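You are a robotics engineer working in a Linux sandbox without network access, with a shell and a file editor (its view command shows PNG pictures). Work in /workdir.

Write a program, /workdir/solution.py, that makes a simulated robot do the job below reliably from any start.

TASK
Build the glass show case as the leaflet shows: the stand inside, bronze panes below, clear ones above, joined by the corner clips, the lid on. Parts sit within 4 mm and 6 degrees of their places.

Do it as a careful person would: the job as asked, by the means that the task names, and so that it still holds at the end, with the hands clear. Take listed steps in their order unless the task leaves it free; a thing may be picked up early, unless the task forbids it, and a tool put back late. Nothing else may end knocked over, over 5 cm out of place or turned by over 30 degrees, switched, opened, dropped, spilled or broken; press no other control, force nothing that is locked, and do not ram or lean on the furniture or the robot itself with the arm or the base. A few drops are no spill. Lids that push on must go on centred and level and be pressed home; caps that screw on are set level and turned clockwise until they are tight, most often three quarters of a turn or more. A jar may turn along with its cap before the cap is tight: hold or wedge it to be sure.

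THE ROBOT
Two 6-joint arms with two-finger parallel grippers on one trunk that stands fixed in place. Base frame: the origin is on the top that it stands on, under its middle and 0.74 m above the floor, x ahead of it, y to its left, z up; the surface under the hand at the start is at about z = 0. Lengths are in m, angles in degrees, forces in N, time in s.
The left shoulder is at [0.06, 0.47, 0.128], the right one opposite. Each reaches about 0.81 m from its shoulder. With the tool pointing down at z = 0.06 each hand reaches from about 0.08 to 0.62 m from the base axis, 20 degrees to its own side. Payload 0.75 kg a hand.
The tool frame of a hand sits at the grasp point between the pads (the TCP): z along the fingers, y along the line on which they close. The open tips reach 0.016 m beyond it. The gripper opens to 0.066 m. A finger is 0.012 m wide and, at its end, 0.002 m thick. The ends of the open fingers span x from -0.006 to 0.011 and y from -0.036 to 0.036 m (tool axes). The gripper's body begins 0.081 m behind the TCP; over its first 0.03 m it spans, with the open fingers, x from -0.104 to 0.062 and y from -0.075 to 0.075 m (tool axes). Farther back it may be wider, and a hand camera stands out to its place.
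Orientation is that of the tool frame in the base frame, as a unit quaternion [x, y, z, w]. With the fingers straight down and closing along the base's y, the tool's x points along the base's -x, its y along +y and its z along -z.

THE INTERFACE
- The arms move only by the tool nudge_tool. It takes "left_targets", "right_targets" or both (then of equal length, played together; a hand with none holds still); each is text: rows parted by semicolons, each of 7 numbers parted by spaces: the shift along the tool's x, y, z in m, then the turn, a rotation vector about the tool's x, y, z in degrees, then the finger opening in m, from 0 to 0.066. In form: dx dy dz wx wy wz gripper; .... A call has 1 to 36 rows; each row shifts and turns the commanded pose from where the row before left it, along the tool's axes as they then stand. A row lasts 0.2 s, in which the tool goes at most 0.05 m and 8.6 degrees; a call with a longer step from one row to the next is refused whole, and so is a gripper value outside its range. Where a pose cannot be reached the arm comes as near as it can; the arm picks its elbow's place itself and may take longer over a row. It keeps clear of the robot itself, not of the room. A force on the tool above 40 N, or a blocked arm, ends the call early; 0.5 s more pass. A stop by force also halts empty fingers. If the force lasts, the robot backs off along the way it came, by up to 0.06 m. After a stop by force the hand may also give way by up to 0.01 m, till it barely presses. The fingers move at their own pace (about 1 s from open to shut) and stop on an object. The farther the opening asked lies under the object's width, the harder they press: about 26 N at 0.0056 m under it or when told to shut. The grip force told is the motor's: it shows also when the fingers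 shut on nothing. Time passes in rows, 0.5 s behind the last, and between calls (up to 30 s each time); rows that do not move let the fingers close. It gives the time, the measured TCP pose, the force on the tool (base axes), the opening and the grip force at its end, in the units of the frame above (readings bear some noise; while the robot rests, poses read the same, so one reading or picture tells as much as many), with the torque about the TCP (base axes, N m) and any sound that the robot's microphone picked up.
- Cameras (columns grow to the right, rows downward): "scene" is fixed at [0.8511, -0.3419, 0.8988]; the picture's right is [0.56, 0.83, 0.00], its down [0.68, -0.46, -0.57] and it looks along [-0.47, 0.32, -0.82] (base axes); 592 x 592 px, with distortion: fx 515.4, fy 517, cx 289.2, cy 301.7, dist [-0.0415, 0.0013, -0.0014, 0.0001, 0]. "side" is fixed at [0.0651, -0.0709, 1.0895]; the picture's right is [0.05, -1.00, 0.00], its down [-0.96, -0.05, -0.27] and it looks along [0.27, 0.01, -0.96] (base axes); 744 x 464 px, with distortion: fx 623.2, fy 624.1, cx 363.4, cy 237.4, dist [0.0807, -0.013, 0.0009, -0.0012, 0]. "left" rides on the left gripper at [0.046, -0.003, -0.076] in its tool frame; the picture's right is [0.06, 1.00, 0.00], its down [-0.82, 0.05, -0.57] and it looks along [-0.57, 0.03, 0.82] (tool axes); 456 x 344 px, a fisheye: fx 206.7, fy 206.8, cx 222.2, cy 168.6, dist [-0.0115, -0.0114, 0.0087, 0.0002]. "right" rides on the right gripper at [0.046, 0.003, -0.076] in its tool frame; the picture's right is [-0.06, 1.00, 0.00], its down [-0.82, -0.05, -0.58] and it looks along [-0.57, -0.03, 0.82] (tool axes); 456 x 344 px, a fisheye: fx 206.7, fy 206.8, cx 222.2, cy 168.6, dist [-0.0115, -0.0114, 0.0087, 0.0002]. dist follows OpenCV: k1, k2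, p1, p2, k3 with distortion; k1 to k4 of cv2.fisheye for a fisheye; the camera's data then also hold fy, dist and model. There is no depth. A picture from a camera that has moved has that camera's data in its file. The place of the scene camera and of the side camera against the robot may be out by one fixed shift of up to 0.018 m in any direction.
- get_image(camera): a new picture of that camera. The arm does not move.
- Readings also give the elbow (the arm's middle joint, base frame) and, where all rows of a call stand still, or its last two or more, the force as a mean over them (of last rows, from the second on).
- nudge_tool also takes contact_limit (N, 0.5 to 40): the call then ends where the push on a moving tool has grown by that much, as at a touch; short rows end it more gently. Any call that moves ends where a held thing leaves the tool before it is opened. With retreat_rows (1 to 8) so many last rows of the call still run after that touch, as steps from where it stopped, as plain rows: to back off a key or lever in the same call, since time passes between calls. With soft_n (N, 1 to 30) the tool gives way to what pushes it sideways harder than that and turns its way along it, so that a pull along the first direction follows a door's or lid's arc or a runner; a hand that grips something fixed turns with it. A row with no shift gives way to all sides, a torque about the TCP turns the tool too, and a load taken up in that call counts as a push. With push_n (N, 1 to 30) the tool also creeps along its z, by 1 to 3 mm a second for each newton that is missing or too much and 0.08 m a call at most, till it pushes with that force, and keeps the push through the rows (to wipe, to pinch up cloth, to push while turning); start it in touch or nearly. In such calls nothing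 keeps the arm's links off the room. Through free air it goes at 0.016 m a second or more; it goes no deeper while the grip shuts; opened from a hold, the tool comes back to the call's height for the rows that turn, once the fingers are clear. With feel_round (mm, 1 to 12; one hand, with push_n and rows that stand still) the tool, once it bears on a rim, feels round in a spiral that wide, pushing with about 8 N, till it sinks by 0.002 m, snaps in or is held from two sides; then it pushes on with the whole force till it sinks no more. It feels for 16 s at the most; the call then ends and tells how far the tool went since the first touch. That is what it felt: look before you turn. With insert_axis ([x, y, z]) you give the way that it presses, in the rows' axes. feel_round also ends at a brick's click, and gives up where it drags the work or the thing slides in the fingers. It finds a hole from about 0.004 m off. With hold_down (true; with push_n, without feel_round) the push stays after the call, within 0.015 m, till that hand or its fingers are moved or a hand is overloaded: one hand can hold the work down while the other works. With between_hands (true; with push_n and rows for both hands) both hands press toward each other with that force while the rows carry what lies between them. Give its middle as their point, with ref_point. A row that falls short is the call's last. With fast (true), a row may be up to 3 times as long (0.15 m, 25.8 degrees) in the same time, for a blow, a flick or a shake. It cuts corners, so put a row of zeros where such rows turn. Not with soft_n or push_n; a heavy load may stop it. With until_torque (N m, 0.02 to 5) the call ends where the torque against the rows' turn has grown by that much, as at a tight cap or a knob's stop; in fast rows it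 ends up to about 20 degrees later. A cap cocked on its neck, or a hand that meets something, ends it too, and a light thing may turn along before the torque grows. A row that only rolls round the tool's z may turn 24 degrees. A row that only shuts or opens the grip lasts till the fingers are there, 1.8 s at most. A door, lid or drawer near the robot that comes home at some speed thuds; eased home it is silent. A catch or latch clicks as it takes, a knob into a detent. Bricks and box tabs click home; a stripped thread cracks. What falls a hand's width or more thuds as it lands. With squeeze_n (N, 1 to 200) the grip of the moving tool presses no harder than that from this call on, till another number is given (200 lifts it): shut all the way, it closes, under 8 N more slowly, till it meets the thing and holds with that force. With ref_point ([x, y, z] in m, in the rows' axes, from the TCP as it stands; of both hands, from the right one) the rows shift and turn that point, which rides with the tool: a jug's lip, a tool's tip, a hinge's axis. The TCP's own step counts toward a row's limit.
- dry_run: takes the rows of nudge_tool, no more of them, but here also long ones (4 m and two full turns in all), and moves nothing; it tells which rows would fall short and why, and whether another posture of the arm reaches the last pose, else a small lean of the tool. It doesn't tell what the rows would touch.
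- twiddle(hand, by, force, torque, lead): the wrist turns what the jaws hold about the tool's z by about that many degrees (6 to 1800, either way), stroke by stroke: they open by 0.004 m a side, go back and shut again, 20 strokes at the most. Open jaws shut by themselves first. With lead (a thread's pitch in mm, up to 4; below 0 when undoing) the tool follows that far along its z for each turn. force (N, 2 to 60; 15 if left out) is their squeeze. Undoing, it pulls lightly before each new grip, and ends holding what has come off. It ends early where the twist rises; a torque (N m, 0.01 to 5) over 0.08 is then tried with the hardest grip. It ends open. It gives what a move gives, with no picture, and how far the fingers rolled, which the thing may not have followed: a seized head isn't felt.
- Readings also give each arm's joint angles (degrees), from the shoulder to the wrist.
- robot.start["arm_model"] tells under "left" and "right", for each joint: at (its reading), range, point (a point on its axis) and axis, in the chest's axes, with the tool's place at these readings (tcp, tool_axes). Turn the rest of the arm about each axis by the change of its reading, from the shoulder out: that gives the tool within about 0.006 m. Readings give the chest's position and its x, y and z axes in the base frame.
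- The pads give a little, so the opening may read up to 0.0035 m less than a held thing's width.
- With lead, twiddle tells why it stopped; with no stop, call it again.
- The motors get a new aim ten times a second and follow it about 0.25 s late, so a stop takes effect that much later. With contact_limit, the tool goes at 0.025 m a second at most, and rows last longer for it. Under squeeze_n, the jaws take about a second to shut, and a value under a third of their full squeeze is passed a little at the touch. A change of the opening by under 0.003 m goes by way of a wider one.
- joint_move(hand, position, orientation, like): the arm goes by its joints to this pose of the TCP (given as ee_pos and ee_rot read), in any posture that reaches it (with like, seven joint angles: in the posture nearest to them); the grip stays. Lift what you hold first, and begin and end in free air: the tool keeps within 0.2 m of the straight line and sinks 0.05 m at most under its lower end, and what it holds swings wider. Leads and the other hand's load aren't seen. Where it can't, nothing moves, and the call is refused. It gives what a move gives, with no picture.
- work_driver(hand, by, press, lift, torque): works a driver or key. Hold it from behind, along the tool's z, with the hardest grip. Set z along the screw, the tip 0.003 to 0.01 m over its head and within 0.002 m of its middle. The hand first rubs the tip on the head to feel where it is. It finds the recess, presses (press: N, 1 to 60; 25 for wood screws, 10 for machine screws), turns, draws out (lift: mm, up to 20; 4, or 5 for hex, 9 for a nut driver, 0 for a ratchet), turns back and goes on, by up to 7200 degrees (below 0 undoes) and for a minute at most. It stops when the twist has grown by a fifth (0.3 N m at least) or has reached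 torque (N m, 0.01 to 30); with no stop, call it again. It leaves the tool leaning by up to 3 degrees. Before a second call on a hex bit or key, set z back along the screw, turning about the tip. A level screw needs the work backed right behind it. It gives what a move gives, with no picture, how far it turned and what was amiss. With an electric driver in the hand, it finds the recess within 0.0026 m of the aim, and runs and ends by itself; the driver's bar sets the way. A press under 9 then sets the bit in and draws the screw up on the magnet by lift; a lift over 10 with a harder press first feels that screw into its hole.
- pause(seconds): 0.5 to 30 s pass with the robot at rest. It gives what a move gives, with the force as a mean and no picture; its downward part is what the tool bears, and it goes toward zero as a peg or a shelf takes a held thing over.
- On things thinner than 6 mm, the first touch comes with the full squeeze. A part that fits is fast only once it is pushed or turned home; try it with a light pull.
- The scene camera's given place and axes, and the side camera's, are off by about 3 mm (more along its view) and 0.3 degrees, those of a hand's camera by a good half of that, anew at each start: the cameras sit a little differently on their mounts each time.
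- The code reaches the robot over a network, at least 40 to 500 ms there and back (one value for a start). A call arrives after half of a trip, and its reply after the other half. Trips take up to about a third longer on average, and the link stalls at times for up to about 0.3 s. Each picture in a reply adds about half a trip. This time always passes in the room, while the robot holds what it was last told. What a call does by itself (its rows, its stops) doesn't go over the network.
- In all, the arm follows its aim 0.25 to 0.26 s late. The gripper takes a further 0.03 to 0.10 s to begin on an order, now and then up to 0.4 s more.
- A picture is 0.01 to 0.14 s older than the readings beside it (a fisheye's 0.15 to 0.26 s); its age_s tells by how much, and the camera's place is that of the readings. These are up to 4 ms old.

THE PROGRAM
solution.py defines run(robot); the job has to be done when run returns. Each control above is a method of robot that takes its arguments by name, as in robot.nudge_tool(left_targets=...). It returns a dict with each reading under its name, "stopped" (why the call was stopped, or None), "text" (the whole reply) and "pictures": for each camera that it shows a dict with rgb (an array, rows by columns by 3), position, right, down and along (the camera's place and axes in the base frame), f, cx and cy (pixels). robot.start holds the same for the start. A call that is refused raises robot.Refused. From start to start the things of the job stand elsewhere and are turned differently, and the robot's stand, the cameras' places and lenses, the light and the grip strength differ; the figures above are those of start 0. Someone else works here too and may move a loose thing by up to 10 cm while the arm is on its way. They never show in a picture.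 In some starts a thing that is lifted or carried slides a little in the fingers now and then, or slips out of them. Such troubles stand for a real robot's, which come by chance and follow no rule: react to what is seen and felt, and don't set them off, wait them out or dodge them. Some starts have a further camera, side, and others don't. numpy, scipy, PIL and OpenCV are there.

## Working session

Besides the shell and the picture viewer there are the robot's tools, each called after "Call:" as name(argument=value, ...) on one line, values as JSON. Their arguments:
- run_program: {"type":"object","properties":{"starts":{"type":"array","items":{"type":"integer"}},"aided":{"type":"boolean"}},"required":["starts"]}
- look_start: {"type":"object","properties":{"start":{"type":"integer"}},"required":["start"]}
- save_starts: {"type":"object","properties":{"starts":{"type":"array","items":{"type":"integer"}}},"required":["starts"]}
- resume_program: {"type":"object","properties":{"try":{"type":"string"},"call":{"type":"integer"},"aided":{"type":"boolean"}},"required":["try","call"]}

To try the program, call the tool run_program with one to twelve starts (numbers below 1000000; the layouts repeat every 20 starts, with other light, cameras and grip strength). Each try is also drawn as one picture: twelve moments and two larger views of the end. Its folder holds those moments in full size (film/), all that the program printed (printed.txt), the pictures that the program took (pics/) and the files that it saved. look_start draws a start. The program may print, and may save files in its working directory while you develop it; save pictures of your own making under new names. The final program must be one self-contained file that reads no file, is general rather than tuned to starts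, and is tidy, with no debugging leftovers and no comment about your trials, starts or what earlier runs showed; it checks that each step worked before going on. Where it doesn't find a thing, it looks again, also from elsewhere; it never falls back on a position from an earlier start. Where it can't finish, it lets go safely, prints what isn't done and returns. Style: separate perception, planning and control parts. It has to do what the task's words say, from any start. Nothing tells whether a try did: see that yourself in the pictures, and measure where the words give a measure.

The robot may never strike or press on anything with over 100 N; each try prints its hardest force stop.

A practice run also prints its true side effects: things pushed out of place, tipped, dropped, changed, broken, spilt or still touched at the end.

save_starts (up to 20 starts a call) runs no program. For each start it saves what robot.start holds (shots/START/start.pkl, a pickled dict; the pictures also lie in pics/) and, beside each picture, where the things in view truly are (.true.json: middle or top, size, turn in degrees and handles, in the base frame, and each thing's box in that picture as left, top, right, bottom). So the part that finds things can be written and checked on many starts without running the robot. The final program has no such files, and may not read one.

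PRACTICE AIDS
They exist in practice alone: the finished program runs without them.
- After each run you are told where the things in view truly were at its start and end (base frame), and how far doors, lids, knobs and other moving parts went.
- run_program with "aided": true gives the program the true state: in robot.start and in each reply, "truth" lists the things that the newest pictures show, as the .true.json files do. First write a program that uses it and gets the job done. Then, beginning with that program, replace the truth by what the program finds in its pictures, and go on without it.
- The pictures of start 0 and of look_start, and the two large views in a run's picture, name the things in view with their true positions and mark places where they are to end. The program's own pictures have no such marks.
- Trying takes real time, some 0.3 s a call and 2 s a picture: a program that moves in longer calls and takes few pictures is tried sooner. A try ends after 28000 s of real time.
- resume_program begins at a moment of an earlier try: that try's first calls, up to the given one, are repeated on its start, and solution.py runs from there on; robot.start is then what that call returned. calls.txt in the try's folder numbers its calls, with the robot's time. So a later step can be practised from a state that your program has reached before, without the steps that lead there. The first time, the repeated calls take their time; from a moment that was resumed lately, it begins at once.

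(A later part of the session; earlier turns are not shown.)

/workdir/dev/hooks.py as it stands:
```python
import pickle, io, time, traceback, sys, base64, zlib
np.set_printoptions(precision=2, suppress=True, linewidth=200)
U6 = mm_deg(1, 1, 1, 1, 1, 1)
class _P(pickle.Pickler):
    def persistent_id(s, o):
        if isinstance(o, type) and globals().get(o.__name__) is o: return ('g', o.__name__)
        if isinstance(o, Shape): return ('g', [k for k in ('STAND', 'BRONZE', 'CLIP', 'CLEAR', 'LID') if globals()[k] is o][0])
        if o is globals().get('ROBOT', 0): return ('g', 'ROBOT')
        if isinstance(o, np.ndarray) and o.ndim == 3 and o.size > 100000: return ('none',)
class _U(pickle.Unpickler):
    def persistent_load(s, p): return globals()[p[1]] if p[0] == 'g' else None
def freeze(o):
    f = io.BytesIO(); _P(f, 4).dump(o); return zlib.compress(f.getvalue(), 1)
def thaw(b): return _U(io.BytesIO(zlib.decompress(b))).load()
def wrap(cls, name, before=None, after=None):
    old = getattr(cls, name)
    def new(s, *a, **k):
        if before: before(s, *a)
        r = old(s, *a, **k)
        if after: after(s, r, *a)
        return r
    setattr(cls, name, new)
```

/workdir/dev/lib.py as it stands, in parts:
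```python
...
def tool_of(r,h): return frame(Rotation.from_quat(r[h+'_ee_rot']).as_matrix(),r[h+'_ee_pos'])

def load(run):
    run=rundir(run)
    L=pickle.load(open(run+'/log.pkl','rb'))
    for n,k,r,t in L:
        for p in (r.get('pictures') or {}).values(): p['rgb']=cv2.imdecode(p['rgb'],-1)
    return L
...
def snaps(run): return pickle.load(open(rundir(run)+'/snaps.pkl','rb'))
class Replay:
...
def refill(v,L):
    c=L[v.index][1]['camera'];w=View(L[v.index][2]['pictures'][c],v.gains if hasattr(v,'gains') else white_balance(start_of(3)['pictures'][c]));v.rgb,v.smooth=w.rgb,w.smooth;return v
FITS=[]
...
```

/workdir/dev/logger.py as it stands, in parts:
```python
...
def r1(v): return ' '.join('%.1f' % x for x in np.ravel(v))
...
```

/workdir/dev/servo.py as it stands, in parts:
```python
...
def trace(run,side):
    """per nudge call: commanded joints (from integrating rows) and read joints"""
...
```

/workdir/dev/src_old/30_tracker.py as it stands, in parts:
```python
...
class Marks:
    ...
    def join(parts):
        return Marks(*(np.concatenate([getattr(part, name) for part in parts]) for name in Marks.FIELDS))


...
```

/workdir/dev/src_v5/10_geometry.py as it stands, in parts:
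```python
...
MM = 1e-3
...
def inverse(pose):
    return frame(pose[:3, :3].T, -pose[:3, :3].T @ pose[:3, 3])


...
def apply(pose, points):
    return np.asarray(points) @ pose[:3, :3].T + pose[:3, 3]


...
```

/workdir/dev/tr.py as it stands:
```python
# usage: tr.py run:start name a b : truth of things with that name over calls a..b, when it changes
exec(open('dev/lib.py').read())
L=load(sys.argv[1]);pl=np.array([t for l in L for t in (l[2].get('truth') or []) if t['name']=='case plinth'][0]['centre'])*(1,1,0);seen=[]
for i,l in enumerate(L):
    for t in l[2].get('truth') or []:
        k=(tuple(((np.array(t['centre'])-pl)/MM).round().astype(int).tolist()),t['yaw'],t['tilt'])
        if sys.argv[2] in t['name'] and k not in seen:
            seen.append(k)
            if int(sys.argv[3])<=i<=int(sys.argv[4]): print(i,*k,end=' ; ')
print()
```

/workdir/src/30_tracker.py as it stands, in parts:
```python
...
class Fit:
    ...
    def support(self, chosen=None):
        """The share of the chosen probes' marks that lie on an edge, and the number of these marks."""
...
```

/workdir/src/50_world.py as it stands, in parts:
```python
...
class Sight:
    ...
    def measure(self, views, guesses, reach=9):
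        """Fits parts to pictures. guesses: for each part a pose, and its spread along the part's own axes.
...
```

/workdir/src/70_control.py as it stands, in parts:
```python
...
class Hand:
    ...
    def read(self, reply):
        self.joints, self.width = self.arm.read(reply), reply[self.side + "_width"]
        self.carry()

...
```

```bash
cd /workdir; python3 dev/tr.py 19:325 "clear" 310 434 | tr ';' '\n' | head -50; sed -n '/^313 FETCH/,/^346/p' runs/019_start325/trace.txt; python3 dev/meas.py 19:325 327 338 343
```

```text
318 (7, -176, 103) -90.0 0 
 320 (9, -183, 86) -90.0 1 
 321 (-52, -86, 211) 129.0 27 
 322 (-13, 62, 214) -180.0 6 
 323 (-13, 62, 213) -180.0 7 
 324 (-13, 61, 203) 180.0 7 
 325 (-13, 60, 203) 180.0 7 
 328 (-13, 62, 201) -180.0 9 
 329 (-15, 61, 202) -180.0 10 
 330 (-15, 63, 205) -179.0 9 
 331 (-15, 61, 207) -180.0 9 
 334 (-14, 61, 200) 180.0 11 
 335 (-16, 61, 203) 180.0 12 
 336 (-17, 62, 203) -180.0 12 
 339 (-19, 64, 202) -180.0 14 
 340 (-19, 62, 202) -180.0 14 
 341 (-19, 63, 206) -180.0 14 
 344 (-16, 66, 202) 180.0 16 
 345 (-18, 64, 202) -180.0 14 
 346 (-22, 64, 204) 180.0 11 
 349 (-23, 65, 205) -180.0 8 
 350 (-22, 65, 205) -180.0 8 
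 351 (-23, 64, 206) -180.0 8 
 354 (-24, 64, 210) -180.0 7 
 355 (-24, 63, 210) -180.0 7 
 356 (-23, 63, 210) -180.0 7 
 357 (-23, 64, 210) -180.0 7 
 358 (-21, 67, 205) 180.0 7 
 359 (-19, 66, 202) 180.0 12 
 360 (-25, 67, 207) -180.0 17 
 364 (-21, 64, 205) -177.0 13 
 365 (-21, 63, 205) -177.0 13 
 366 (-20, 63, 206) -177.0 13 
 370 (-21, 64, 208) -179.0 12 
 371 (-21, 63, 211) -179.0 12 
 372 (-20, 64, 214) -179.0 12 
 373 (-19, 63, 217) -180.0 12 
 376 (-18, 64, 205) 180.0 12 
 377 (-18, 64, 207) 180.0 12 
 378 (-17, 64, 209) 179.0 12 
 381 (-16, 66, 204) 179.0 11 
 382 (-12, 65, 204) 180.0 7 
 383 (-17, 63, 207) 180.0 4 
 386 (-13, 62, 207) 179.0 2 
 388 (-12, 61, 207) 179.0 2 
 391 (-12, 61, 207) -180.0 1 
 392 (-12, 62, 207) -180.0 1 
 393 (-12, 62, 209) -180.0 1 
 394 (-11, 62, 204) 179.0 4 
 395 (-12, 60, 200) 179.0 9 
313 FETCH clear pane right from 5.0 -175.0 15.0 rest - lean 42 t 1556
314    moved r 14 off 0.3 0.1 0.7 -0.2 -0.2 -0.0 
315    meas clear pane sup 0.76 n 39 d -0.2 -0.0 0.0 -0.6 -0.0 -0.2
316    moved r 7 off 0.1 -0.2 0.1 -0.1 0.1 -0.0 
318    moved r 5 off 2.2 -0.4 -1.0 -0.2 -0.0 -0.3 
319    meas clear pane sup 0.67 n 82 d 4.0 -0.2 5.9 -0.0 -2.2 0.1
319    hold 5.1 0.0 -3.7 0.1 2.6 -0.1
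319 DELIVER right to 0.0 61.0 139.0 final cost 0.8 lean 42
319 insert
320    moved l 21 off 0.0 1.4 3.8 0.1 -0.3 0.1 
322    moved r 51 off -0.8 0.4 -2.7 -0.4 -0.1 -0.1 
323    meas clear pane sup 0.62 n 78 d 0.6 -0.3 -2.3 0.1 -0.1 0.1
323    hold 4.2 0.5 -1.8 0.2 2.8 0.0
324    moved r 3 off -0.1 -1.4 4.4 0.4 -0.1 -0.3 
325    moved l 14 off 1.2 -1.0 3.4 -0.4 -0.1 0.3 
325   watcher at 3.3 120.2 116.0
327    meas clear pane sup 0.42 n 136 d 2.6 -0.0 -0.3 0.2 -2.2 -0.1
327    meas clip sup 0.52 n 119 d -0.3 -0.1 -0.1 -0.0 -0.4 -0.7
327    meas clip sup 0.50 n 177 d -0.3 -0.3 -0.1 0.4 -0.2 0.1
327    hold 2.5 0.3 -1.6 0.1 5.0 0.2
327   survey keys -0.4 -1.3 33.1 | -0.4 -2.2 30.1 rot 0.4 1.6 -0.4 seat 0.1 0.2 -0.1 0.0 -0.0 0.0 w 4.3
328    moved r 2 off 0.6 0.1 4.1 0.3 -0.3 -0.1 
331    lined -0.2 0.4 -0.4 | -0.2 0.7 -0.1 rot 1.7 -0.2 -0.0
333    meas clear pane sup 0.43 n 134 d 3.1 -0.1 -1.3 0.2 -1.5 -0.2
333    meas clip sup 0.50 n 117 d 0.2 0.1 0.1 0.4 0.4 -0.6
333    meas clip sup 0.51 n 176 d -0.3 0.2 -0.1 -0.2 -0.3 0.4
333    hold 1.5 0.4 0.2 0.0 6.4 0.3
333   survey keys -0.5 -1.2 35.8 | -0.6 -1.5 31.4 rot 0.1 2.3 -0.2 seat 0.2 -0.3 0.1 0.0 0.0 0.0 w 4.3
334    moved r 2 off 1.8 -0.7 0.9 -0.1 -0.4 -0.3 
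336    lined 0.7 -0.0 -0.3 | 0.7 -0.1 0.0 rot 1.2 -0.2 -0.1
338    meas clear pane sup 0.45 n 137 d 3.3 -0.1 -1.9 0.2 -2.2 -0.5
338    meas clip sup 0.51 n 116 d -0.3 -0.4 0.0 0.3 0.5 -0.5
338    meas clip sup 0.49 n 180 d -0.1 -0.7 0.1 0.0 -0.7 0.6
338    hold -0.5 0.3 2.4 -0.1 8.6 0.5
338   survey keys -0.4 -1.1 28.5 | -0.4 -1.7 25.2 rot -0.1 1.7 -0.3 seat -0.1 0.4 0.1 0.0 -0.0 0.2 w 4.3
339    moved r 1 off -0.7 0.4 -0.2 -0.2 -0.1 -0.1 
341    lined 0.5 -0.1 -0.2 | 0.6 0.0 0.2 rot 1.2 -0.2 -0.0
343    meas clear pane sup 0.48 n 129 d 2.6 -0.4 -0.4 0.1 -1.5 -0.4
343    meas clip sup 0.45 n 116 d -0.4 -0.0 0.1 0.3 0.2 -0.6
343    meas clip sup 0.49 n 175 d -0.0 0.1 0.1 -0.4 -0.6 0.4
343    hold -1.0 0.2 3.3 -0.1 10.1 0.5
343   survey keys -1.1 -0.7 30.5 | -1.2 0.2 25.8 rot -0.1 2.4 0.5 seat 0.0 0.1 0.2 0.0 -0.0 -0.2 w 4.3
344    stroked, above aim by 11.6 at 4.4 61.9 164.1
345    moved r 9 off 2.1 -3.2 18.8 2.0 -1.2 -0.5 contact
345   FAILED
346    moved r 4 off 0.2 -0.7 4.1 0.3 -0.4 -0.3 
327 clear pane 0.42/136 err [14.2 -0.9 22. ] tilt 1.6/7 | clip 0.52/119 err [-0.2 -0.8 -0.1] tilt 0.4/0 | clip 0.50/177 err [ 0.3 -0.8 -0. ] tilt 0.5/0
338 clear pane 0.45/137 err [18.1 -1.9 17.5] tilt 1.7/12 | clip 0.51/116 err [-0.4 -0.8 -0. ] tilt 0.6/0 | clip 0.49/180 err [ 0.2 -0.4  0.2] tilt 0.7/0
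343 clear pane 0.48/129 err [20.1 -2.  15.8] tilt 2.4/14 | clip 0.45/116 err [-0.1 -0.7  0.1] tilt 0.4/0 | clip 0.49/175 err [ 0.1 -0.1  0.2] tilt 0.8/0
```

View /workdir/v/a.png

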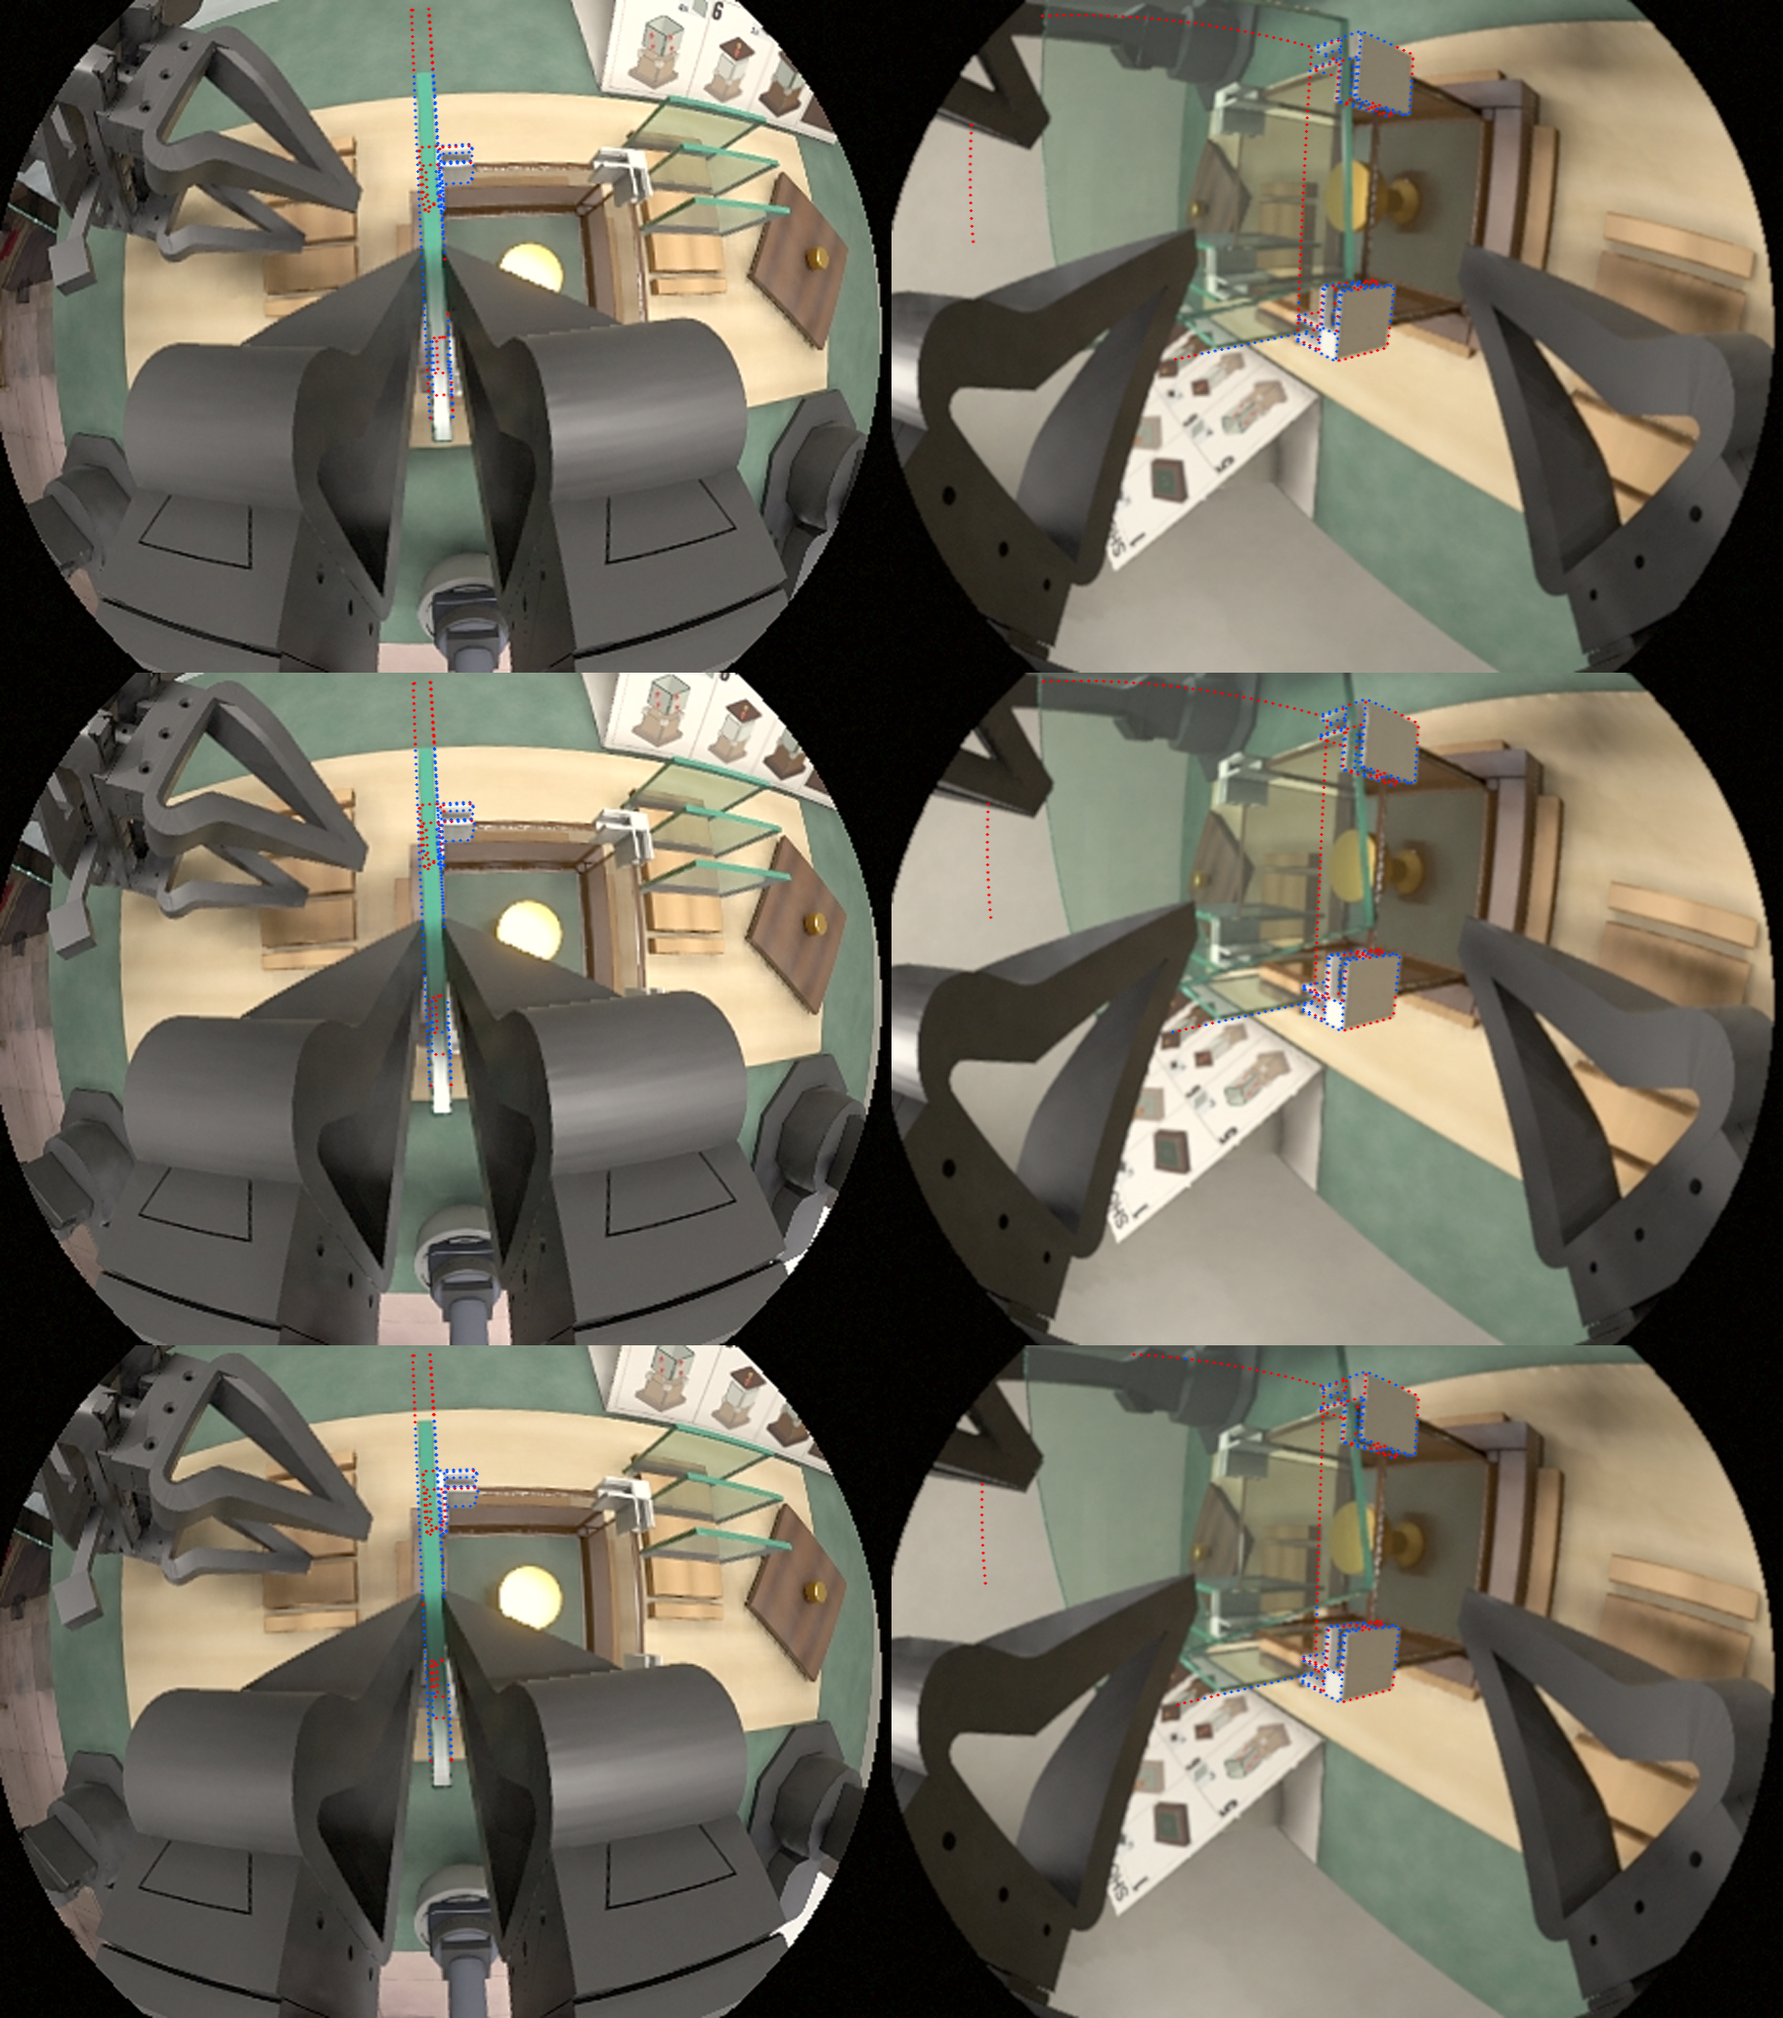

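```bash
cd /workdir; cat dev/inhand.py; grep -v "moved\|judged\|meas " runs/019_start328/trace.txt | grep -B12 -A12 "held thing left" | head -60; python3 dev/tr.py 19:328 clip 200 606; for s in 331 336 333; do grep -B6 -A8 "TROUBLE" runs/019_start$s/trace.txt | grep -v "judged"; echo; done
```

```text
# in-hand measure after each lift
exec(open('dev/lib.py').read())
for d in sorted(glob.glob('runs/'+sys.argv[1])):
    L=load(d);tr=open(d+'/trace.txt').read().split('\n');F=[int(l.split()[0]) for l in tr if 'FETCH' in l];o=[];done=set()
    for tag,i,b in snaps(d):
        if tag!='measure': continue
        f=max([k for k in F if k<i],default=None)
        if f is None or f in done or i>f+12: continue
        ROBOT=Replay(L,i);S,views,guesses,*rest=thaw(b);p=next(iter(guesses))
        if p.holder is None or len(views)!=1: continue
        done.add(f);h=p.holder;refill(views[0],L);r=measure_in_hand(S,views,h,{})[p];hold=inverse(h.tool())@r.pose
        e=motion_of(shift(*-PAD)@hold@h.grip.tool@shift(*PAD))/U6
        o.append('%s%s %.2f/%d [%.0f %.0f %.0f°]'%(p.shape.name[:3],'R' if h.grip.width>.03 and p.shape is CLIP else '',r.support,r.count,e[0],e[2],e[4])+('@%d'%i if r.support<.3 or abs(e[[0,2]]).max()>3.5 else ''))
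    print(d[-3:],' '.join(o),flush=True)
259   survey keys 0.2 -0.7 0.2 | 0.1 -0.7 0.0 rot -0.3 -0.2 0.1 seat 1.2 0.4 -0.1 0.0 -0.0 -0.3 w 10.5
259   ENTERED
259 true_up
262    hold -1.7 -0.3 0.3 -0.2 -0.1 0.4
262   survey keys -0.0 -0.2 0.2 | -0.1 -0.3 0.2 rot 0.1 -0.1 0.3 seat 0.0 0.2 -0.1 0.0 -0.0 -0.1 w 10.5
262 let_go
266 CHECKED clip -0.0 0.0 0.3 -0.1 -0.2 0.5
266 FETCH clip left from 38.7 462.0 21.1 rest 2 lean 36 t 1432
272    hold 1.3 0.1 -1.1 -0.5 -1.4 -0.2
272 DELIVER left to 61.0 61.0 138.0 final cost 2.2 lean 54
272 insert
275    hold 2.6 -0.6 -2.6 0.1 -1.2 -0.2
278 TROUBLE the left arm: stopped in row 6 (left hand): the held thing left the tool; the commanded pose is now the measured one
278 recover
280 search
288 TROUBLE there is no way to move the clip
288 recover
288 search
296 TROUBLE there is no way to move the clip
296 recover
296 search
304 TROUBLE there is no way to move the clip
304 recover
304 search
312 TROUBLE there is no way to move the clip
200 (92, 339, 31) -29.0 0 ; 201 (93, 339, 65) -29.0 0 ; 203 (93, 337, 67) -29.0 1 ; 204 (93, 337, 68) -29.0 1 ; 205 (-51, -53, 179) -179.0 3 ; 207 (-52, -52, 163) -179.0 0 ; 208 (-52, -51, 165) -179.0 0 ; 211 (-51, -54, 158) -180.0 1 ; 212 (-52, -53, 157) -180.0 1 ; 213 (-52, -53, 158) -180.0 1 ; 214 (-53, -53, 158) 180.0 1 ; 217 (-52, -54, 143) 180.0 3 ; 218 (-52, -53, 138) 180.0 1 ; 221 (-52, -52, 138) 180.0 0 ; 228 (-31, 373, 31) 52.0 0 ; 229 (-31, 375, 65) 52.0 0 ; 230 (-31, 374, 65) 52.0 0 ; 231 (-32, -6, 193) -111.0 2 ; 232 (54, -52, 181) -90.0 1 ; 234 (55, -52, 154) -90.0 0 ; 235 (54, -52, 151) -90.0 0 ; 238 (55, -53, 162) -89.0 1 ; 239 (55, -53, 163) -89.0 1 ; 240 (54, -53, 163) -89.0 0 ; 241 (54, -53, 164) -90.0 0 ; 243 (54, -53, 165) -90.0 0 ; 244 (55, -53, 154) -90.0 0 ; 245 (55, -53, 153) -90.0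 1 ; 246 (55, -52, 153) -89.0 1 ; 248 (54, -53, 154) -90.0 0 ; 251 (53, -53, 161) -90.0 0 ; 252 (54, -54, 162) -90.0 1 ; 253 (53, -52, 163) -90.0 0 ; 256 (55, -54, 144) -90.0 1 ; 256 (-52, -54, 138) 180.0 0 ; 257 (54, -52, 138) -90.0 1 ; 257 (-52, -52, 138) -180.0 0 ; 260 (53, -53, 138) -89.0 0 ; 260 (-52, -53, 138) 180.0 0 ; 263 (52, -52, 138) -89.0 0 ; 270 (38, 461, 8) -168.0 90 ; 271 (38, 462, 41) -168.0 90 ; 272 (38, 462, 42) -168.0 90 ; 273 (71, 86, 152) 20.0 7 ; 274 (55, 54, 152) 12.0 1 ; 276 (53, -52, 138) -89.0 0 ; 276 (80, 109, 23) 90.0 90 ; 276 (-52, -53, 138) -180.0 0 ; 279 (55, -52, 138) -90.0 0 ; 279 (-52, 55, 138) 90.0 1 ; 280 (52, -52, 138) -90.0 0 ; 561 (80, 110, 23) 91.0 90 ; 562 (79, 112, 23) 91.0 90 ; 
25    moved l 6 off -0.0 -0.1 1.1 0.0 -0.0 0.1 
27    moved l 5 off -3.0 1.0 -4.6 0.3 0.5 -0.3 
28    meas stand sup 0.61 n 148 d 0.3 -0.9 0.4 -0.5 -0.2 0.0
28    hold -0.3 0.3 -0.2 -0.3 -0.3 -0.1
28 DELIVER left to 0.0 0.0 27.0 final cost 0.1 lean 15
28 insert
31 TROUBLE the left arm: stopped in row 11 (left hand): the held thing left the tool; the commanded pose is now the measured one
31 recover
33    moved l 8 off -0.5 0.4 1.1 -0.2 -0.2 -0.1 contact
33 search
34    moved l 6 off 0.5 0.9 1.9 -0.1 0.0 -0.1 
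36    moved l 13 off -0.1 0.4 0.9 -0.0 0.0 -0.1 
38    moved l 9 off -1.2 -0.0 -0.4 0.1 0.2 -0.2 
40    moved l 23 off -0.7 -0.9 -0.2 -0.0 0.1 -0.2 
41    meas stand sup 0.50 n 347 d 0.2 0.9 -0.0 0.1 -0.2 0.1
--
120 FETCH bronze pane left from 47.0 175.0 15.0 rest - lean 30 t 705
121    moved l 16 off -0.5 0.2 0.1 0.1 0.0 -0.1 
122    meas bronze pane sup 0.50 n 39 d -0.2 0.1 -0.0 -0.0 -0.0 -0.1
123    moved l 8 off 2.6 -0.1 0.7 0.1 -0.1 0.3 
124    moved l 1 off 0.6 -1.5 1.1 -0.2 -0.2 0.0 
125    moved l 1 off 0.3 -0.2 0.7 -0.0 0.1 -0.1 
127 TROUBLE the bronze pane slipped out of the left hand
127 recover
128 search
129    moved l 15 off -0.8 -0.3 -0.8 -0.1 -0.3 -0.0 
131    moved l 7 off -0.4 -0.7 1.4 -0.3 -0.0 -0.0 
133    moved l 7 off 1.9 -1.0 1.6 -0.1 0.0 -0.3 
135    moved l 7 off 1.0 0.3 -0.5 -0.1 -0.2 -0.1 
136    meas bronze pane sup 0.18 n 37 d 0.3 -0.2 -0.0 0.1 0.0 0.1
136    meas bronze pane sup 0.28 n 43 d -0.2 0.7 -0.0 -0.3 -0.0 0.2

83 CHECKED stand -0.8 0.2 -0.8 0.4 1.2 -0.0
83 FETCH bronze pane right from 5.0 175.0 15.0 rest - lean 30 t 531
84    moved l 20 off -1.1 1.8 0.3 0.1 0.4 -0.0 
85    moved r 22 off 1.4 0.8 2.9 0.4 -0.0 -0.0 
86    meas bronze pane sup 0.84 n 38 d 0.0 -0.0 0.0 -0.0 -0.0 -0.1
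87    moved r 8 off 0.2 -1.4 -0.6 0.2 -0.1 -0.1 
89 TROUBLE the bronze pane slipped out of the right hand
89 recover
90 search
91    moved l 10 off -0.5 1.2 0.7 0.1 0.2 0.2 
93    moved l 22 off 1.1 -0.1 -0.2 -0.3 0.3 0.0 
95    moved l 16 off -0.1 0.4 0.2 0.0 0.1 -0.1 
97    moved l 12 off -1.2 0.6 1.5 -0.1 0.0 0.0 
98    meas bronze pane sup 0.14 n 37 d -0.9 -0.0 -0.1 0.1 -0.0 -0.0
98    meas bronze pane sup 0.07 n 78 d -0.4 -0.2 0.1 0.2 -0.0 0.0

236    meas clip sup 0.60 n 217 d -0.1 -0.1 -0.0 -0.1 -1.5 0.4
236 CHECKED clip -0.4 0.3 0.1 0.0 0.8 0.2
236 FETCH clip left from -46.9 406.1 31.4 rest 0 lean 31 t 1281
237    moved l 14 off 0.8 0.9 0.1 -0.1 -0.0 -0.1 
238    meas clip sup 0.64 n 144 d -1.5 1.8 0.2 2.3 0.6 -3.6
240 TROUBLE the left arm: out of reach
240 recover
241    moved l 12 off -0.2 0.8 -0.3 0.0 -0.2 0.1 contact
241 search
242    moved l 4 off -1.1 2.2 0.0 0.0 0.1 0.1 
244    moved l 11 off -0.6 0.4 -0.9 0.3 -0.0 -0.0 
246    moved l 9 off -1.0 1.7 -1.2 -0.1 0.1 0.2 
248    moved l 20 off -1.1 -0.7 -0.4 0.0 0.1 0.1 
249    meas clip sup 0.64 n 346 d 0.3 -0.7 1.2 0.3 0.0 2.7
```

```bash
cd /workdir; ls runs | tr '\n' ' '; echo; grep -H "left the tool\|slipped out\|missed" runs/01[4-9]*/trace.txt | cut -c1-140; cat dev/jumps.py
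```

```text
002_start0 003_start0 004_start0 005_start0 006_start0 006_start5 006_start9 007_start0 008_start0 009_start3 010_start3 011_start3 012_start3 013_start3 014_start3 015_start3 016_start106 016_start128 016_start149 016_start170 016_start192 016_start20 016_start213 016_start237 016_start259 016_start41 016_start62 016_start84 017_start23 018_start300 018_start301 018_start302 018_start303 018_start304 018_start305 018_start306 018_start308 018_start309 018_start310 018_start312 018_start319 019_start321 019_start324 019_start325 019_start327 019_start328 019_start331 019_start333 019_start334 019_start335 019_start336 019_start337 019_start338 
runs/018_start301/trace.txt:250 TROUBLE the fingers missed the clip
runs/018_start308/trace.txt:164 TROUBLE the right arm: stopped in row 1 (left hand): the held thing left the tool; the commanded pose is now
runs/018_start308/trace.txt:428 TROUBLE the left arm: stopped in row 6 (left hand): the held thing left the tool; the commanded pose is now 
runs/018_start308/trace.txt:443 TROUBLE the fingers missed the clip
runs/019_start321/trace.txt:336 TROUBLE the fingers missed the clip
runs/019_start328/trace.txt:278 TROUBLE the left arm: stopped in row 6 (left hand): the held thing left the tool; the commanded pose is now 
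runs/019_start328/trace.txt:563 TROUBLE the fingers missed the clip
runs/019_start331/trace.txt:31 TROUBLE the left arm: stopped in row 11 (left hand): the held thing left the tool; the commanded pose is now 
runs/019_start331/trace.txt:127 TROUBLE the bronze pane slipped out of the left hand
runs/019_start336/trace.txt:89 TROUBLE the bronze pane slipped out of the right hand
# usage: jumps.py glob : new resting positions of loose things, with the nearest hand distance since the last sighting
exec(open('dev/lib.py').read())
for d in sorted(glob.glob('runs/'+sys.argv[1])):
    L=pickle.load(open(d+'/log.pkl','rb'));pl=np.array([t for l in L for t in (l[2].get('truth') or []) if t['name']=='case plinth'][0]['centre'])*(1,1,0);seen=[];o=[]
    for i,l in enumerate(L):
        for t in l[2].get('truth') or []:
            c=np.array(t['centre'])
            if t['name'] in('corner clip','display stand','case lid') and c[2]<.06 and not any(n==t['name'] and np.linalg.norm(c-p)<.006 for n,p in seen):
                seen.append((t['name'],c))
                if i>0: o.append('%d %s %s hand %.0f'%(i,t['name'].split()[1],((c-pl)/MM).round().astype(int),min(np.linalg.norm(np.array(l[2][s+'_ee_pos'])-c) for s in SIDES)/MM))
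    print(d[-3:],' ; '.join(o))
```

```bash
cd /workdir; python3 dev/tr.py 19:331 stand 20 60; python3 dev/tr.py 19:331 bronze 118 140;  python3 dev/tr.py 19:336 bronze 83 105; grep -v "moved\|judged\|meas " runs/018_start308/trace.txt | grep -B5 "held thing left"; grep -l "left the tool\|slipped" runs/*/printed.txt; grep -h "FETCH clip.*rest [12]" -A3 runs/01[6-9]*/trace.txt | grep FETCH; python3 dev/jumps.py '019*'
```

```text
27 (185, 298, 79) -142.0 1 ; 29 (144, 266, 49) -131.0 0 ; 47 (145, 266, 82) -131.0 0 ; 49 (2, 2, 108) -100.0 7 ; 50 (2, 2, 107) -100.0 7 ; 51 (2, 3, 87) -101.0 6 ; 52 (1, 4, 82) -101.0 6 ; 55 (2, 2, 85) -101.0 7 ; 56 (3, 1, 85) -100.0 7 ; 58 (2, 1, 85) -100.0 7 ; 59 (2, 0, 84) -101.0 7 ; 60 (2, 0, 85) -101.0 7 ; 
127 (46, 177, 70) -90.0 1 ; 128 (47, 177, 70) -90.0 0 ; 
89 (5, 161, 70) -90.0 0 ; 
156 CHECKED bronze pane -0.4 -0.7 -0.1 -0.1 0.7 1.2
156 FETCH bronze pane left from 131.0 175.0 15.0 rest - lean 15 t 978
162    hold 2.2 -1.1 4.4 -0.2 -43.5 -1.2
162 DELIVER left to -61.0 0.0 27.3 final cost 0.1 lean 15
162 insert
164 TROUBLE the right arm: stopped in row 1 (left hand): the held thing left the tool; the commanded pose is now the measured one
--
387 search
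417 FETCH clip left from 39.0 461.8 21.0 rest 2 lean 27 t 2236
425    hold 5.7 0.2 -0.0 0.2 1.7 0.3
425 DELIVER left to -61.0 61.0 138.0 final cost 2.9 lean 63
425 insert
428 TROUBLE the left arm: stopped in row 6 (left hand): the held thing left the tool; the commanded pose is now the measured one
runs/018_start308/printed.txt
runs/019_start328/printed.txt
runs/019_start331/printed.txt
runs/019_start336/printed.txt
242 FETCH clip left from 99.8 462.0 6.4 rest 1 lean 45 t 1373
259 FETCH clip left from 90.5 442.7 21.4 rest 2 lean 36 t 1458
287 FETCH clip left from 88.3 444.9 20.9 rest 2 lean 36 t 1742
318 FETCH clip left from -29.1 292.9 20.6 rest 1 lean 60 t 1923
439 FETCH clip left from 73.7 327.1 20.7 rest 1 lean 60 t 2271
417 FETCH clip left from 39.0 461.8 21.0 rest 2 lean 27 t 2236
436 FETCH clip left from -17.4 399.5 20.7 rest 1 lean 44 t 2333
474 FETCH clip left from -83.4 156.5 21.1 rest 1 lean 60 t 2539
485 FETCH clip left from -83.6 156.7 21.5 rest 1 lean 60 t 2588
495 FETCH clip left from -83.6 156.9 21.4 rest 1 lean 60 t 2641
505 FETCH clip left from -83.6 157.0 21.5 rest 1 lean 60 t 2692
515 FETCH clip left from -83.7 156.9 21.5 rest 1 lean 60 t 2742
525 FETCH clip left from -83.6 157.1 21.5 rest 1 lean 60 t 2791
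535 FETCH clip left from -83.6 157.0 21.6 rest 1 lean 60 t 2843
545 FETCH clip left from -83.6 156.9 21.5 rest 1 lean 60 t 2888
555 FETCH clip left from -83.6 157.1 21.4 rest 1 lean 60 t 2931
565 FETCH clip left from -83.6 156.8 21.5 rest 1 lean 60 t 2975
280 FETCH clip left from -40.6 461.5 5.9 rest 1 lean 0 t 1439
292 FETCH clip left from 92.6 382.6 20.7 rest 1 lean 60 t 1488
275 FETCH clip left from 21.9 466.7 21.3 rest 2 lean 36 t 1248
266 FETCH clip left from 38.7 462.0 21.1 rest 2 lean 36 t 1432
403 FETCH clip left from 69.8 105.0 20.7 rest 1 lean 45 t 2300
414 FETCH clip left from 87.0 112.6 21.0 rest 1 lean 45 t 2365
453 FETCH clip left from 70.5 114.1 20.9 rest 1 lean 45 t 2530
471 FETCH clip left from 85.1 104.6 35.7 rest 2 lean 27 t 2615
558 FETCH clip left from 78.7 113.3 20.9 rest 1 lean 30 t 3016
321 27 stand [127 461  51] hand 35 ; 209 clip [ 60 461  14] hand 84 ; 210 clip [ 22 467   8] hand 74 ; 282 clip [ 24 469  43] hand 21 ; 325 clip [32 38 57] hand 108
324 244 clip [ 64 450  50] hand 23
325 
327 
328 271 clip [ 38 462  41] hand 24 ; 276 clip [ 80 109  23] hand 133
331 29 stand [144 266  49] hand 164
333 254 clip [ 33 451  50] hand 27
334 
335 
336 
337 198 clip [104 453  49] hand 20
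338 269 clip [ 91 325  55] hand 31
```

```bash
cd /workdir; python3 dev/tr.py 18:308 bronze 156 200; sed -n '/^156 FETCH/,/^176/p' runs/018_start308/trace.txt | cut -c1-150; cat > dev/slides.py <<'E'
# usage: slides.py glob : true hold changes of held things (from truth), between calls
exec(open('dev/lib.py').read())
for d in sorted(glob.glob('runs/'+sys.argv[1])):
    L=pickle.load(open(d+'/log.pkl','rb'));tr=open(d+'/trace.txt').read().split('\n');o=[]
    F=[(int(l.split()[0]),l.split()[2],'left' if ' left ' in l else 'right') for l in tr if ' FETCH ' in l]
    ends=[int(l.split()[0]) for l in tr if 'stroked' in l or 'TROUBLE' in l or 'let_go' in l or 'pass_over' in l]
    for k,name,side in F:
        e=min([x for x in ends if x>k],default=len(L)-1);prev=None
        for i in range(k,e):
            r=L[i][2]
            if L[i][0]=='nudge_tool' and L[i][1].get(side+'_targets','').endswith(' 0.0000000') and r.get('truth'):
                T=tool_of(r,side);c=[t for t in r['truth'] if name in t['name']]
                if not c: continue
                p=min((apply(inverse(T),t['centre']) for t in c),key=np.linalg.norm)
                if np.linalg.norm(p)>.09: continue
                if prev is not None and np.linalg.norm((p-prev)[[0,2]])>.0055: o.append('%d %s +%d %s'%(i,name,i-k,r1(((p-prev)/MM)[[0,2]])))
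                prev=p
    print(d[-3:],' ; '.join(o),flush=True)
E
sed -i '2a def r1(v): return " ".join("%.0f" % x for x in np.ravel(v))' dev/slides.py; python3 dev/slides.py '01[89]*'
```

```text
160 (130, 175, 70) -90.0 1 ; 161 (135, 173, 70) -90.0 5 ; 174 (137, 173, 69) -90.0 8 ; 176 (135, 172, 70) -90.0 5 ; 182 (136, 172, 70) -90.0 6 ; 183 (137, 173, 102) -90.0 5 ; 184 (138, 173, 102) -90.0 5 ; 185 (139, 172, 107) -90.0 4 ; 186 (139, 172, 108) -90.0 4 ; 187 (-63, 1, 131) -90.0 4 ; 188 (-65, 3, 106) -90.0 3 ; 189 (-65, 4, 102) -90.0 3 ; 190 (-65, 4, 101) -90.0 3 ; 192 (-65, 3, 101) -90.0 3 ; 193 (-60, 4, 112) -90.0 6 ; 194 (-60, 1, 113) -90.0 6 ; 197 (-62, 2, 107) -90.0 4 ; 198 (-62, 1, 107) -90.0 5 ; 199 (-61, 2, 106) -90.0 4 ; 200 (-62, 4, 106) -90.0 4 ; 
156 FETCH bronze pane left from 131.0 175.0 15.0 rest - lean 15 t 978
157    moved l 30 off 1.5 -0.2 -0.8 -0.2 -0.1 0.1 
158    meas bronze pane sup 0.76 n 56 d -0.0 0.1 0.0 0.1 -0.0 0.0
159    moved l 7 off -0.6 -0.3 -0.1 -0.0 -0.1 -0.2 
161    moved l 5 off 1.9 -1.2 -0.0 -0.0 -0.3 -0.0 
162    meas bronze pane sup 0.23 n 59 d 1.0 0.8 0.6 0.5 -0.4 0.6
162    meas bronze pane sup 0.23 n 59 d 1.0 0.8 0.6 0.5 -0.4 0.6
162    meas bronze pane sup 0.24 n 55 d 1.8 0.8 1.3 0.5 -1.1 0.5
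162    meas bronze pane sup 0.35 n 41 d 3.2 0.7 0.8 0.2 -1.2 0.8
162    meas bronze pane sup 0.33 n 44 d -0.4 0.3 0.5 -0.2 -0.1 1.0
162    meas bronze pane sup 0.36 n 41 d -2.9 1.0 -1.5 0.3 2.6 0.7
162    meas bronze pane sup 0.33 n 48 d -0.8 0.5 0.1 -0.2 0.0 1.0
162    meas bronze pane sup 0.30 n 43 d 0.3 1.1 -0.4 0.4 -0.1 0.6
162    meas bronze pane sup 0.34 n 49 d -2.3 0.6 -0.7 -0.3 1.2 1.0
162    meas bronze pane sup 0.30 n 50 d 2.2 1.1 0.2 0.4 -0.8 0.6
162    meas bronze pane sup 0.18 n 57 d 2.9 0.8 1.6 0.5 -1.9 0.5
162    meas bronze pane sup 0.20 n 53 d 0.3 0.7 0.8 0.5 -0.1 0.8
162    meas bronze pane sup 0.21 n 57 d 1.0 1.0 0.6 0.5 -0.8 0.3
162    meas bronze pane sup 0.36 n 42 d -0.5 0.3 0.5 -0.2 0.1 1.2
162    meas bronze pane sup 0.32 n 40 d 1.6 0.8 0.6 0.2 -0.0 0.7
162    meas bronze pane sup 0.35 n 46 d -1.2 0.5 0.1 -0.3 0.5 1.1
162    meas bronze pane sup 0.31 n 40 d 1.0 1.2 0.1 0.5 -0.8 0.7
162    meas bronze pane sup 0.41 n 46 d -3.4 0.6 -0.9 -0.4 1.7 1.1
162    meas bronze pane sup 0.31 n 45 d 0.4 1.2 -0.1 0.5 0.1 0.6
162    meas bronze pane sup 0.41 n 46 d -3.4 0.6 -0.9 -0.4 1.7 1.1
162    hold 2.2 -1.1 4.4 -0.2 -43.5 -1.2
162 DELIVER left to -61.0 0.0 27.3 final cost 0.1 lean 15
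162 insert
164 TROUBLE the right arm: stopped in row 1 (left hand): the held thing left the tool; the commanded pose is now the measured one
164 recover
165 search
166    moved l 2 off 3.3 0.7 -14.0 1.0 1.0 0.1 
168    moved l 15 off 2.6 -0.9 -8.2 0.4 0.8 -0.1 
170    moved l 15 off 1.8 -0.0 -8.2 0.5 0.4 -0.0 
171    meas bronze pane sup 0.00 n 2 d -0.0 -0.0 -0.0 0.0 -0.0 -0.0
171    meas bronze pane sup 0.03 n 60 d -0.2 -0.4 -0.1 2.7 -0.0 0.1
171    meas bronze pane sup 0.17 n 125 d -0.9 -0.0 -0.0 -0.5 -0.0 0.2
171    meas bronze pane sup 0.14 n 114 d -0.3 -0.1 -0.1 0.7 -0.0 -0.1
171    meas bronze pane sup 0.27 n 142 d -1.5 0.4 0.1 1.3 0.1 0.3
172    moved l 5 off 2.1 1.6 -3.5 0.2 0.5 -0.3 
174    moved l 9 off -3.3 -10.8 10.7 -2.4 -1.0 -1.4 
176    moved l 21 off 0.8 2.6 -7.5 1.0 0.3 -0.3 
300 74 stand +8 2 -10 ; 107 bronze +8 7 -9 ; 108 bronze +9 5 -2 ; 274 clip +8 -3 7 ; 298 clip +7 0 13 ; 323 clear +9 -8 -1 ; 450 lid +8 -5 -4
301 54 bronze +9 -7 0 ; 280 clip +9 -4 4 ; 357 clear +7 -6 -0 ; 441 clear +7 7 0
302 109 bronze +9 -9 0 ; 148 bronze +7 -10 0 ; 270 clip +9 7 4
303 55 bronze +9 -15 -6 ; 144 bronze +9 -2 5 ; 175 clip +7 6 -0 ; 222 clip +8 -8 -1 ; 247 clip +8 7 -0 ; 271 clear +8 -13 -4 ; 367 clear +7 9 2
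304 131 bronze +7 -10 2
305 60 bronze +8 14 4 ; 120 bronze +9 -4 5
306 56 stand +7 -8 -13 ; 84 bronze +9 -0 -9 ; 85 bronze +10 7 -4 ; 123 bronze +8 6 1 ; 196 bronze +8 -10 0 ; 284 clip +9 -6 5 ; 396 clip +8 4 4 ; 423 clear +8 -19 -1 ; 424 clear +9 6 -0 ; 552 lid +10 -13 2
308 29 stand +7 5 1 ; 92 bronze +8 -8 -2 ; 161 bronze +5 7 33 ; 187 bronze +10 6 0 ; 282 clip +9 3 -6 ; 287 clip +14 0 7 ; 315 clip +10 11 -8 ; 426 clip +9 -6 7
309 57 bronze +10 -9 -9 ; 175 clip +7 8 -2 ; 256 clip +8 16 -0 ; 284 clip +8 -7 0 ; 306 clip +8 10 -3 ; 329 clear +8 -11 -6 ; 382 clear +8 8 2 ; 460 lid +7 1 6
310 62 bronze +9 -8 -7 ; 89 bronze +8 14 0 ; 152 bronze +9 3 5 ; 267 clip +7 6 1 ; 287 clip +7 -6 1 ; 370 clear +7 -5 7
312 30 stand +8 -8 1 ; 101 bronze +9 -12 0 ; 256 clip +7 -10 4 ; 285 clear +10 6 0
319 85 bronze +9 -16 -1 ; 248 clip +8 -8 -1 ; 419 clear +8 -10 -2 ; 513 clear +8 15 -1 ; 545 lid +9 10 3
321 59 bronze +10 -7 1 ; 305 clip +30 -14 12
324 129 bronze +7 -10 1 ; 196 clip +8 6 1 ; 223 clip +7 -6 -1 ; 247 clip +8 7 0
325 66 bronze +8 11 2 ; 321 clear +8 -27 10
327 29 stand +7 10 -5 ; 75 bronze +8 11 -1 ; 101 bronze +8 10 2 ; 237 clip +8 -5 -3 ; 261 clip +7 -15 5 ; 287 clear +8 -7 -1 ; 328 clear +7 6 -0 ; 505 lid +9 -8 -0
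328 29 stand +7 6 1 ; 85 bronze +8 11 0 ; 86 bronze +9 -8 -0 ; 150 bronze +9 6 -1 ; 205 clip +10 12 -6 ; 231 clip +7 -7 -12 ; 273 clip +7 -14 -8
331 80 bronze +10 -9 4 ; 250 clip +7 7 1 ; 308 clip +8 -10 -3 ; 336 clear +9 7 2 ; 452 clear +9 12 -1 ; 483 lid +7 9 -1
333 81 bronze +8 1 8 ; 220 clip +7 -4 -5 ; 257 clip +8 9 1 ; 344 clear +8 6 6 ; 434 clear +7 5 5
334 58 bronze +10 5 -8 ; 204 clip +8 8 1 ; 228 clip +8 14 9 ; 258 clip +9 -6 4 ; 294 clear +8 1 -6 ; 295 clear +9 5 -3 ; 435 clear +7 6 0 ; 529 clear +8 -6 -0 ; 576 lid +7 -7 1
335 59 bronze +10 22 10 ; 287 clear +8 22 8 ; 320 clear +7 18 -1 ; 348 clear +7 -7 0 ; 399 clear +7 6 -1 ; 429 lid +7 -10 -9
336 477 clear +8 8 -1 ; 511 lid +7 7 -1
337 227 clip +8 7 2 ; 254 clip +7 8 -1
338 108 bronze +7 -14 2 ; 181 clip +7 9 3 ; 210 clip +7 -7 -2 ; 235 clip +8 15 2 ; 269 clip +7 -7 5 ; 271 clip +9 -7 1
```

```bash
cd /workdir; cat > dev/perview.py <<'E'
# usage: perview.py glob : per-view support of held parts, with the error against truth
exec(open('dev/lib.py').read())
TR={'stand':'display stand','clip':'corner clip','lid':'case lid'}
CEN={'stand':(0,0,.034),'clip':(.009,.009,0),'lid':(0,0,.0215)}
out=[]
for d in sorted(glob.glob('runs/'+sys.argv[1])):
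    L=load(d);pl=np.array([t for l in L for t in (l[2].get('truth') or []) if t['name']=='case plinth'][0]['centre'])*(1,1,0);last=None
    for tag,i,b in snaps(d):
        if tag!='measure' or i==last: continue
        ROBOT=Replay(L,i);S,views,guesses,*rest=thaw(b);p=next(iter(guesses))
        if p.holder is None or not isinstance(p.shape,Pane) and i%3: continue
        last=i
        for v in views: refill(v,L)
        f=S.measure(views,guesses,*rest)[p];fit=FITS[-1];c=apply(f.pose,CEN.get(p.shape.name,(0,0,.0545)))
        T=[t for v in views for t in (L[v.index][2].get('truth') or []) if t['name']==TR.get(p.shape.name,p.shape.name)]
        e=min([np.linalg.norm(np.array(t['centre'])-pl-c) for t in T],default=np.nan)
        out.append((d[5:8]+':'+d[-3:],i,p.shape.name,e/MM,[fit.support([k]) for k in range(len(views))]))
pickle.dump(out,open('/tmp/pv_%s.pkl'%sys.argv[2],'wb'))
E
(python3 dev/perview.py '019_start32*' a &) ; timeout 570 python3 dev/perview.py '019_start33[1346]' b; ls /tmp/pv*
```

```text
/tmp/pv_a.pkl
/tmp/pv_b.pkl
```

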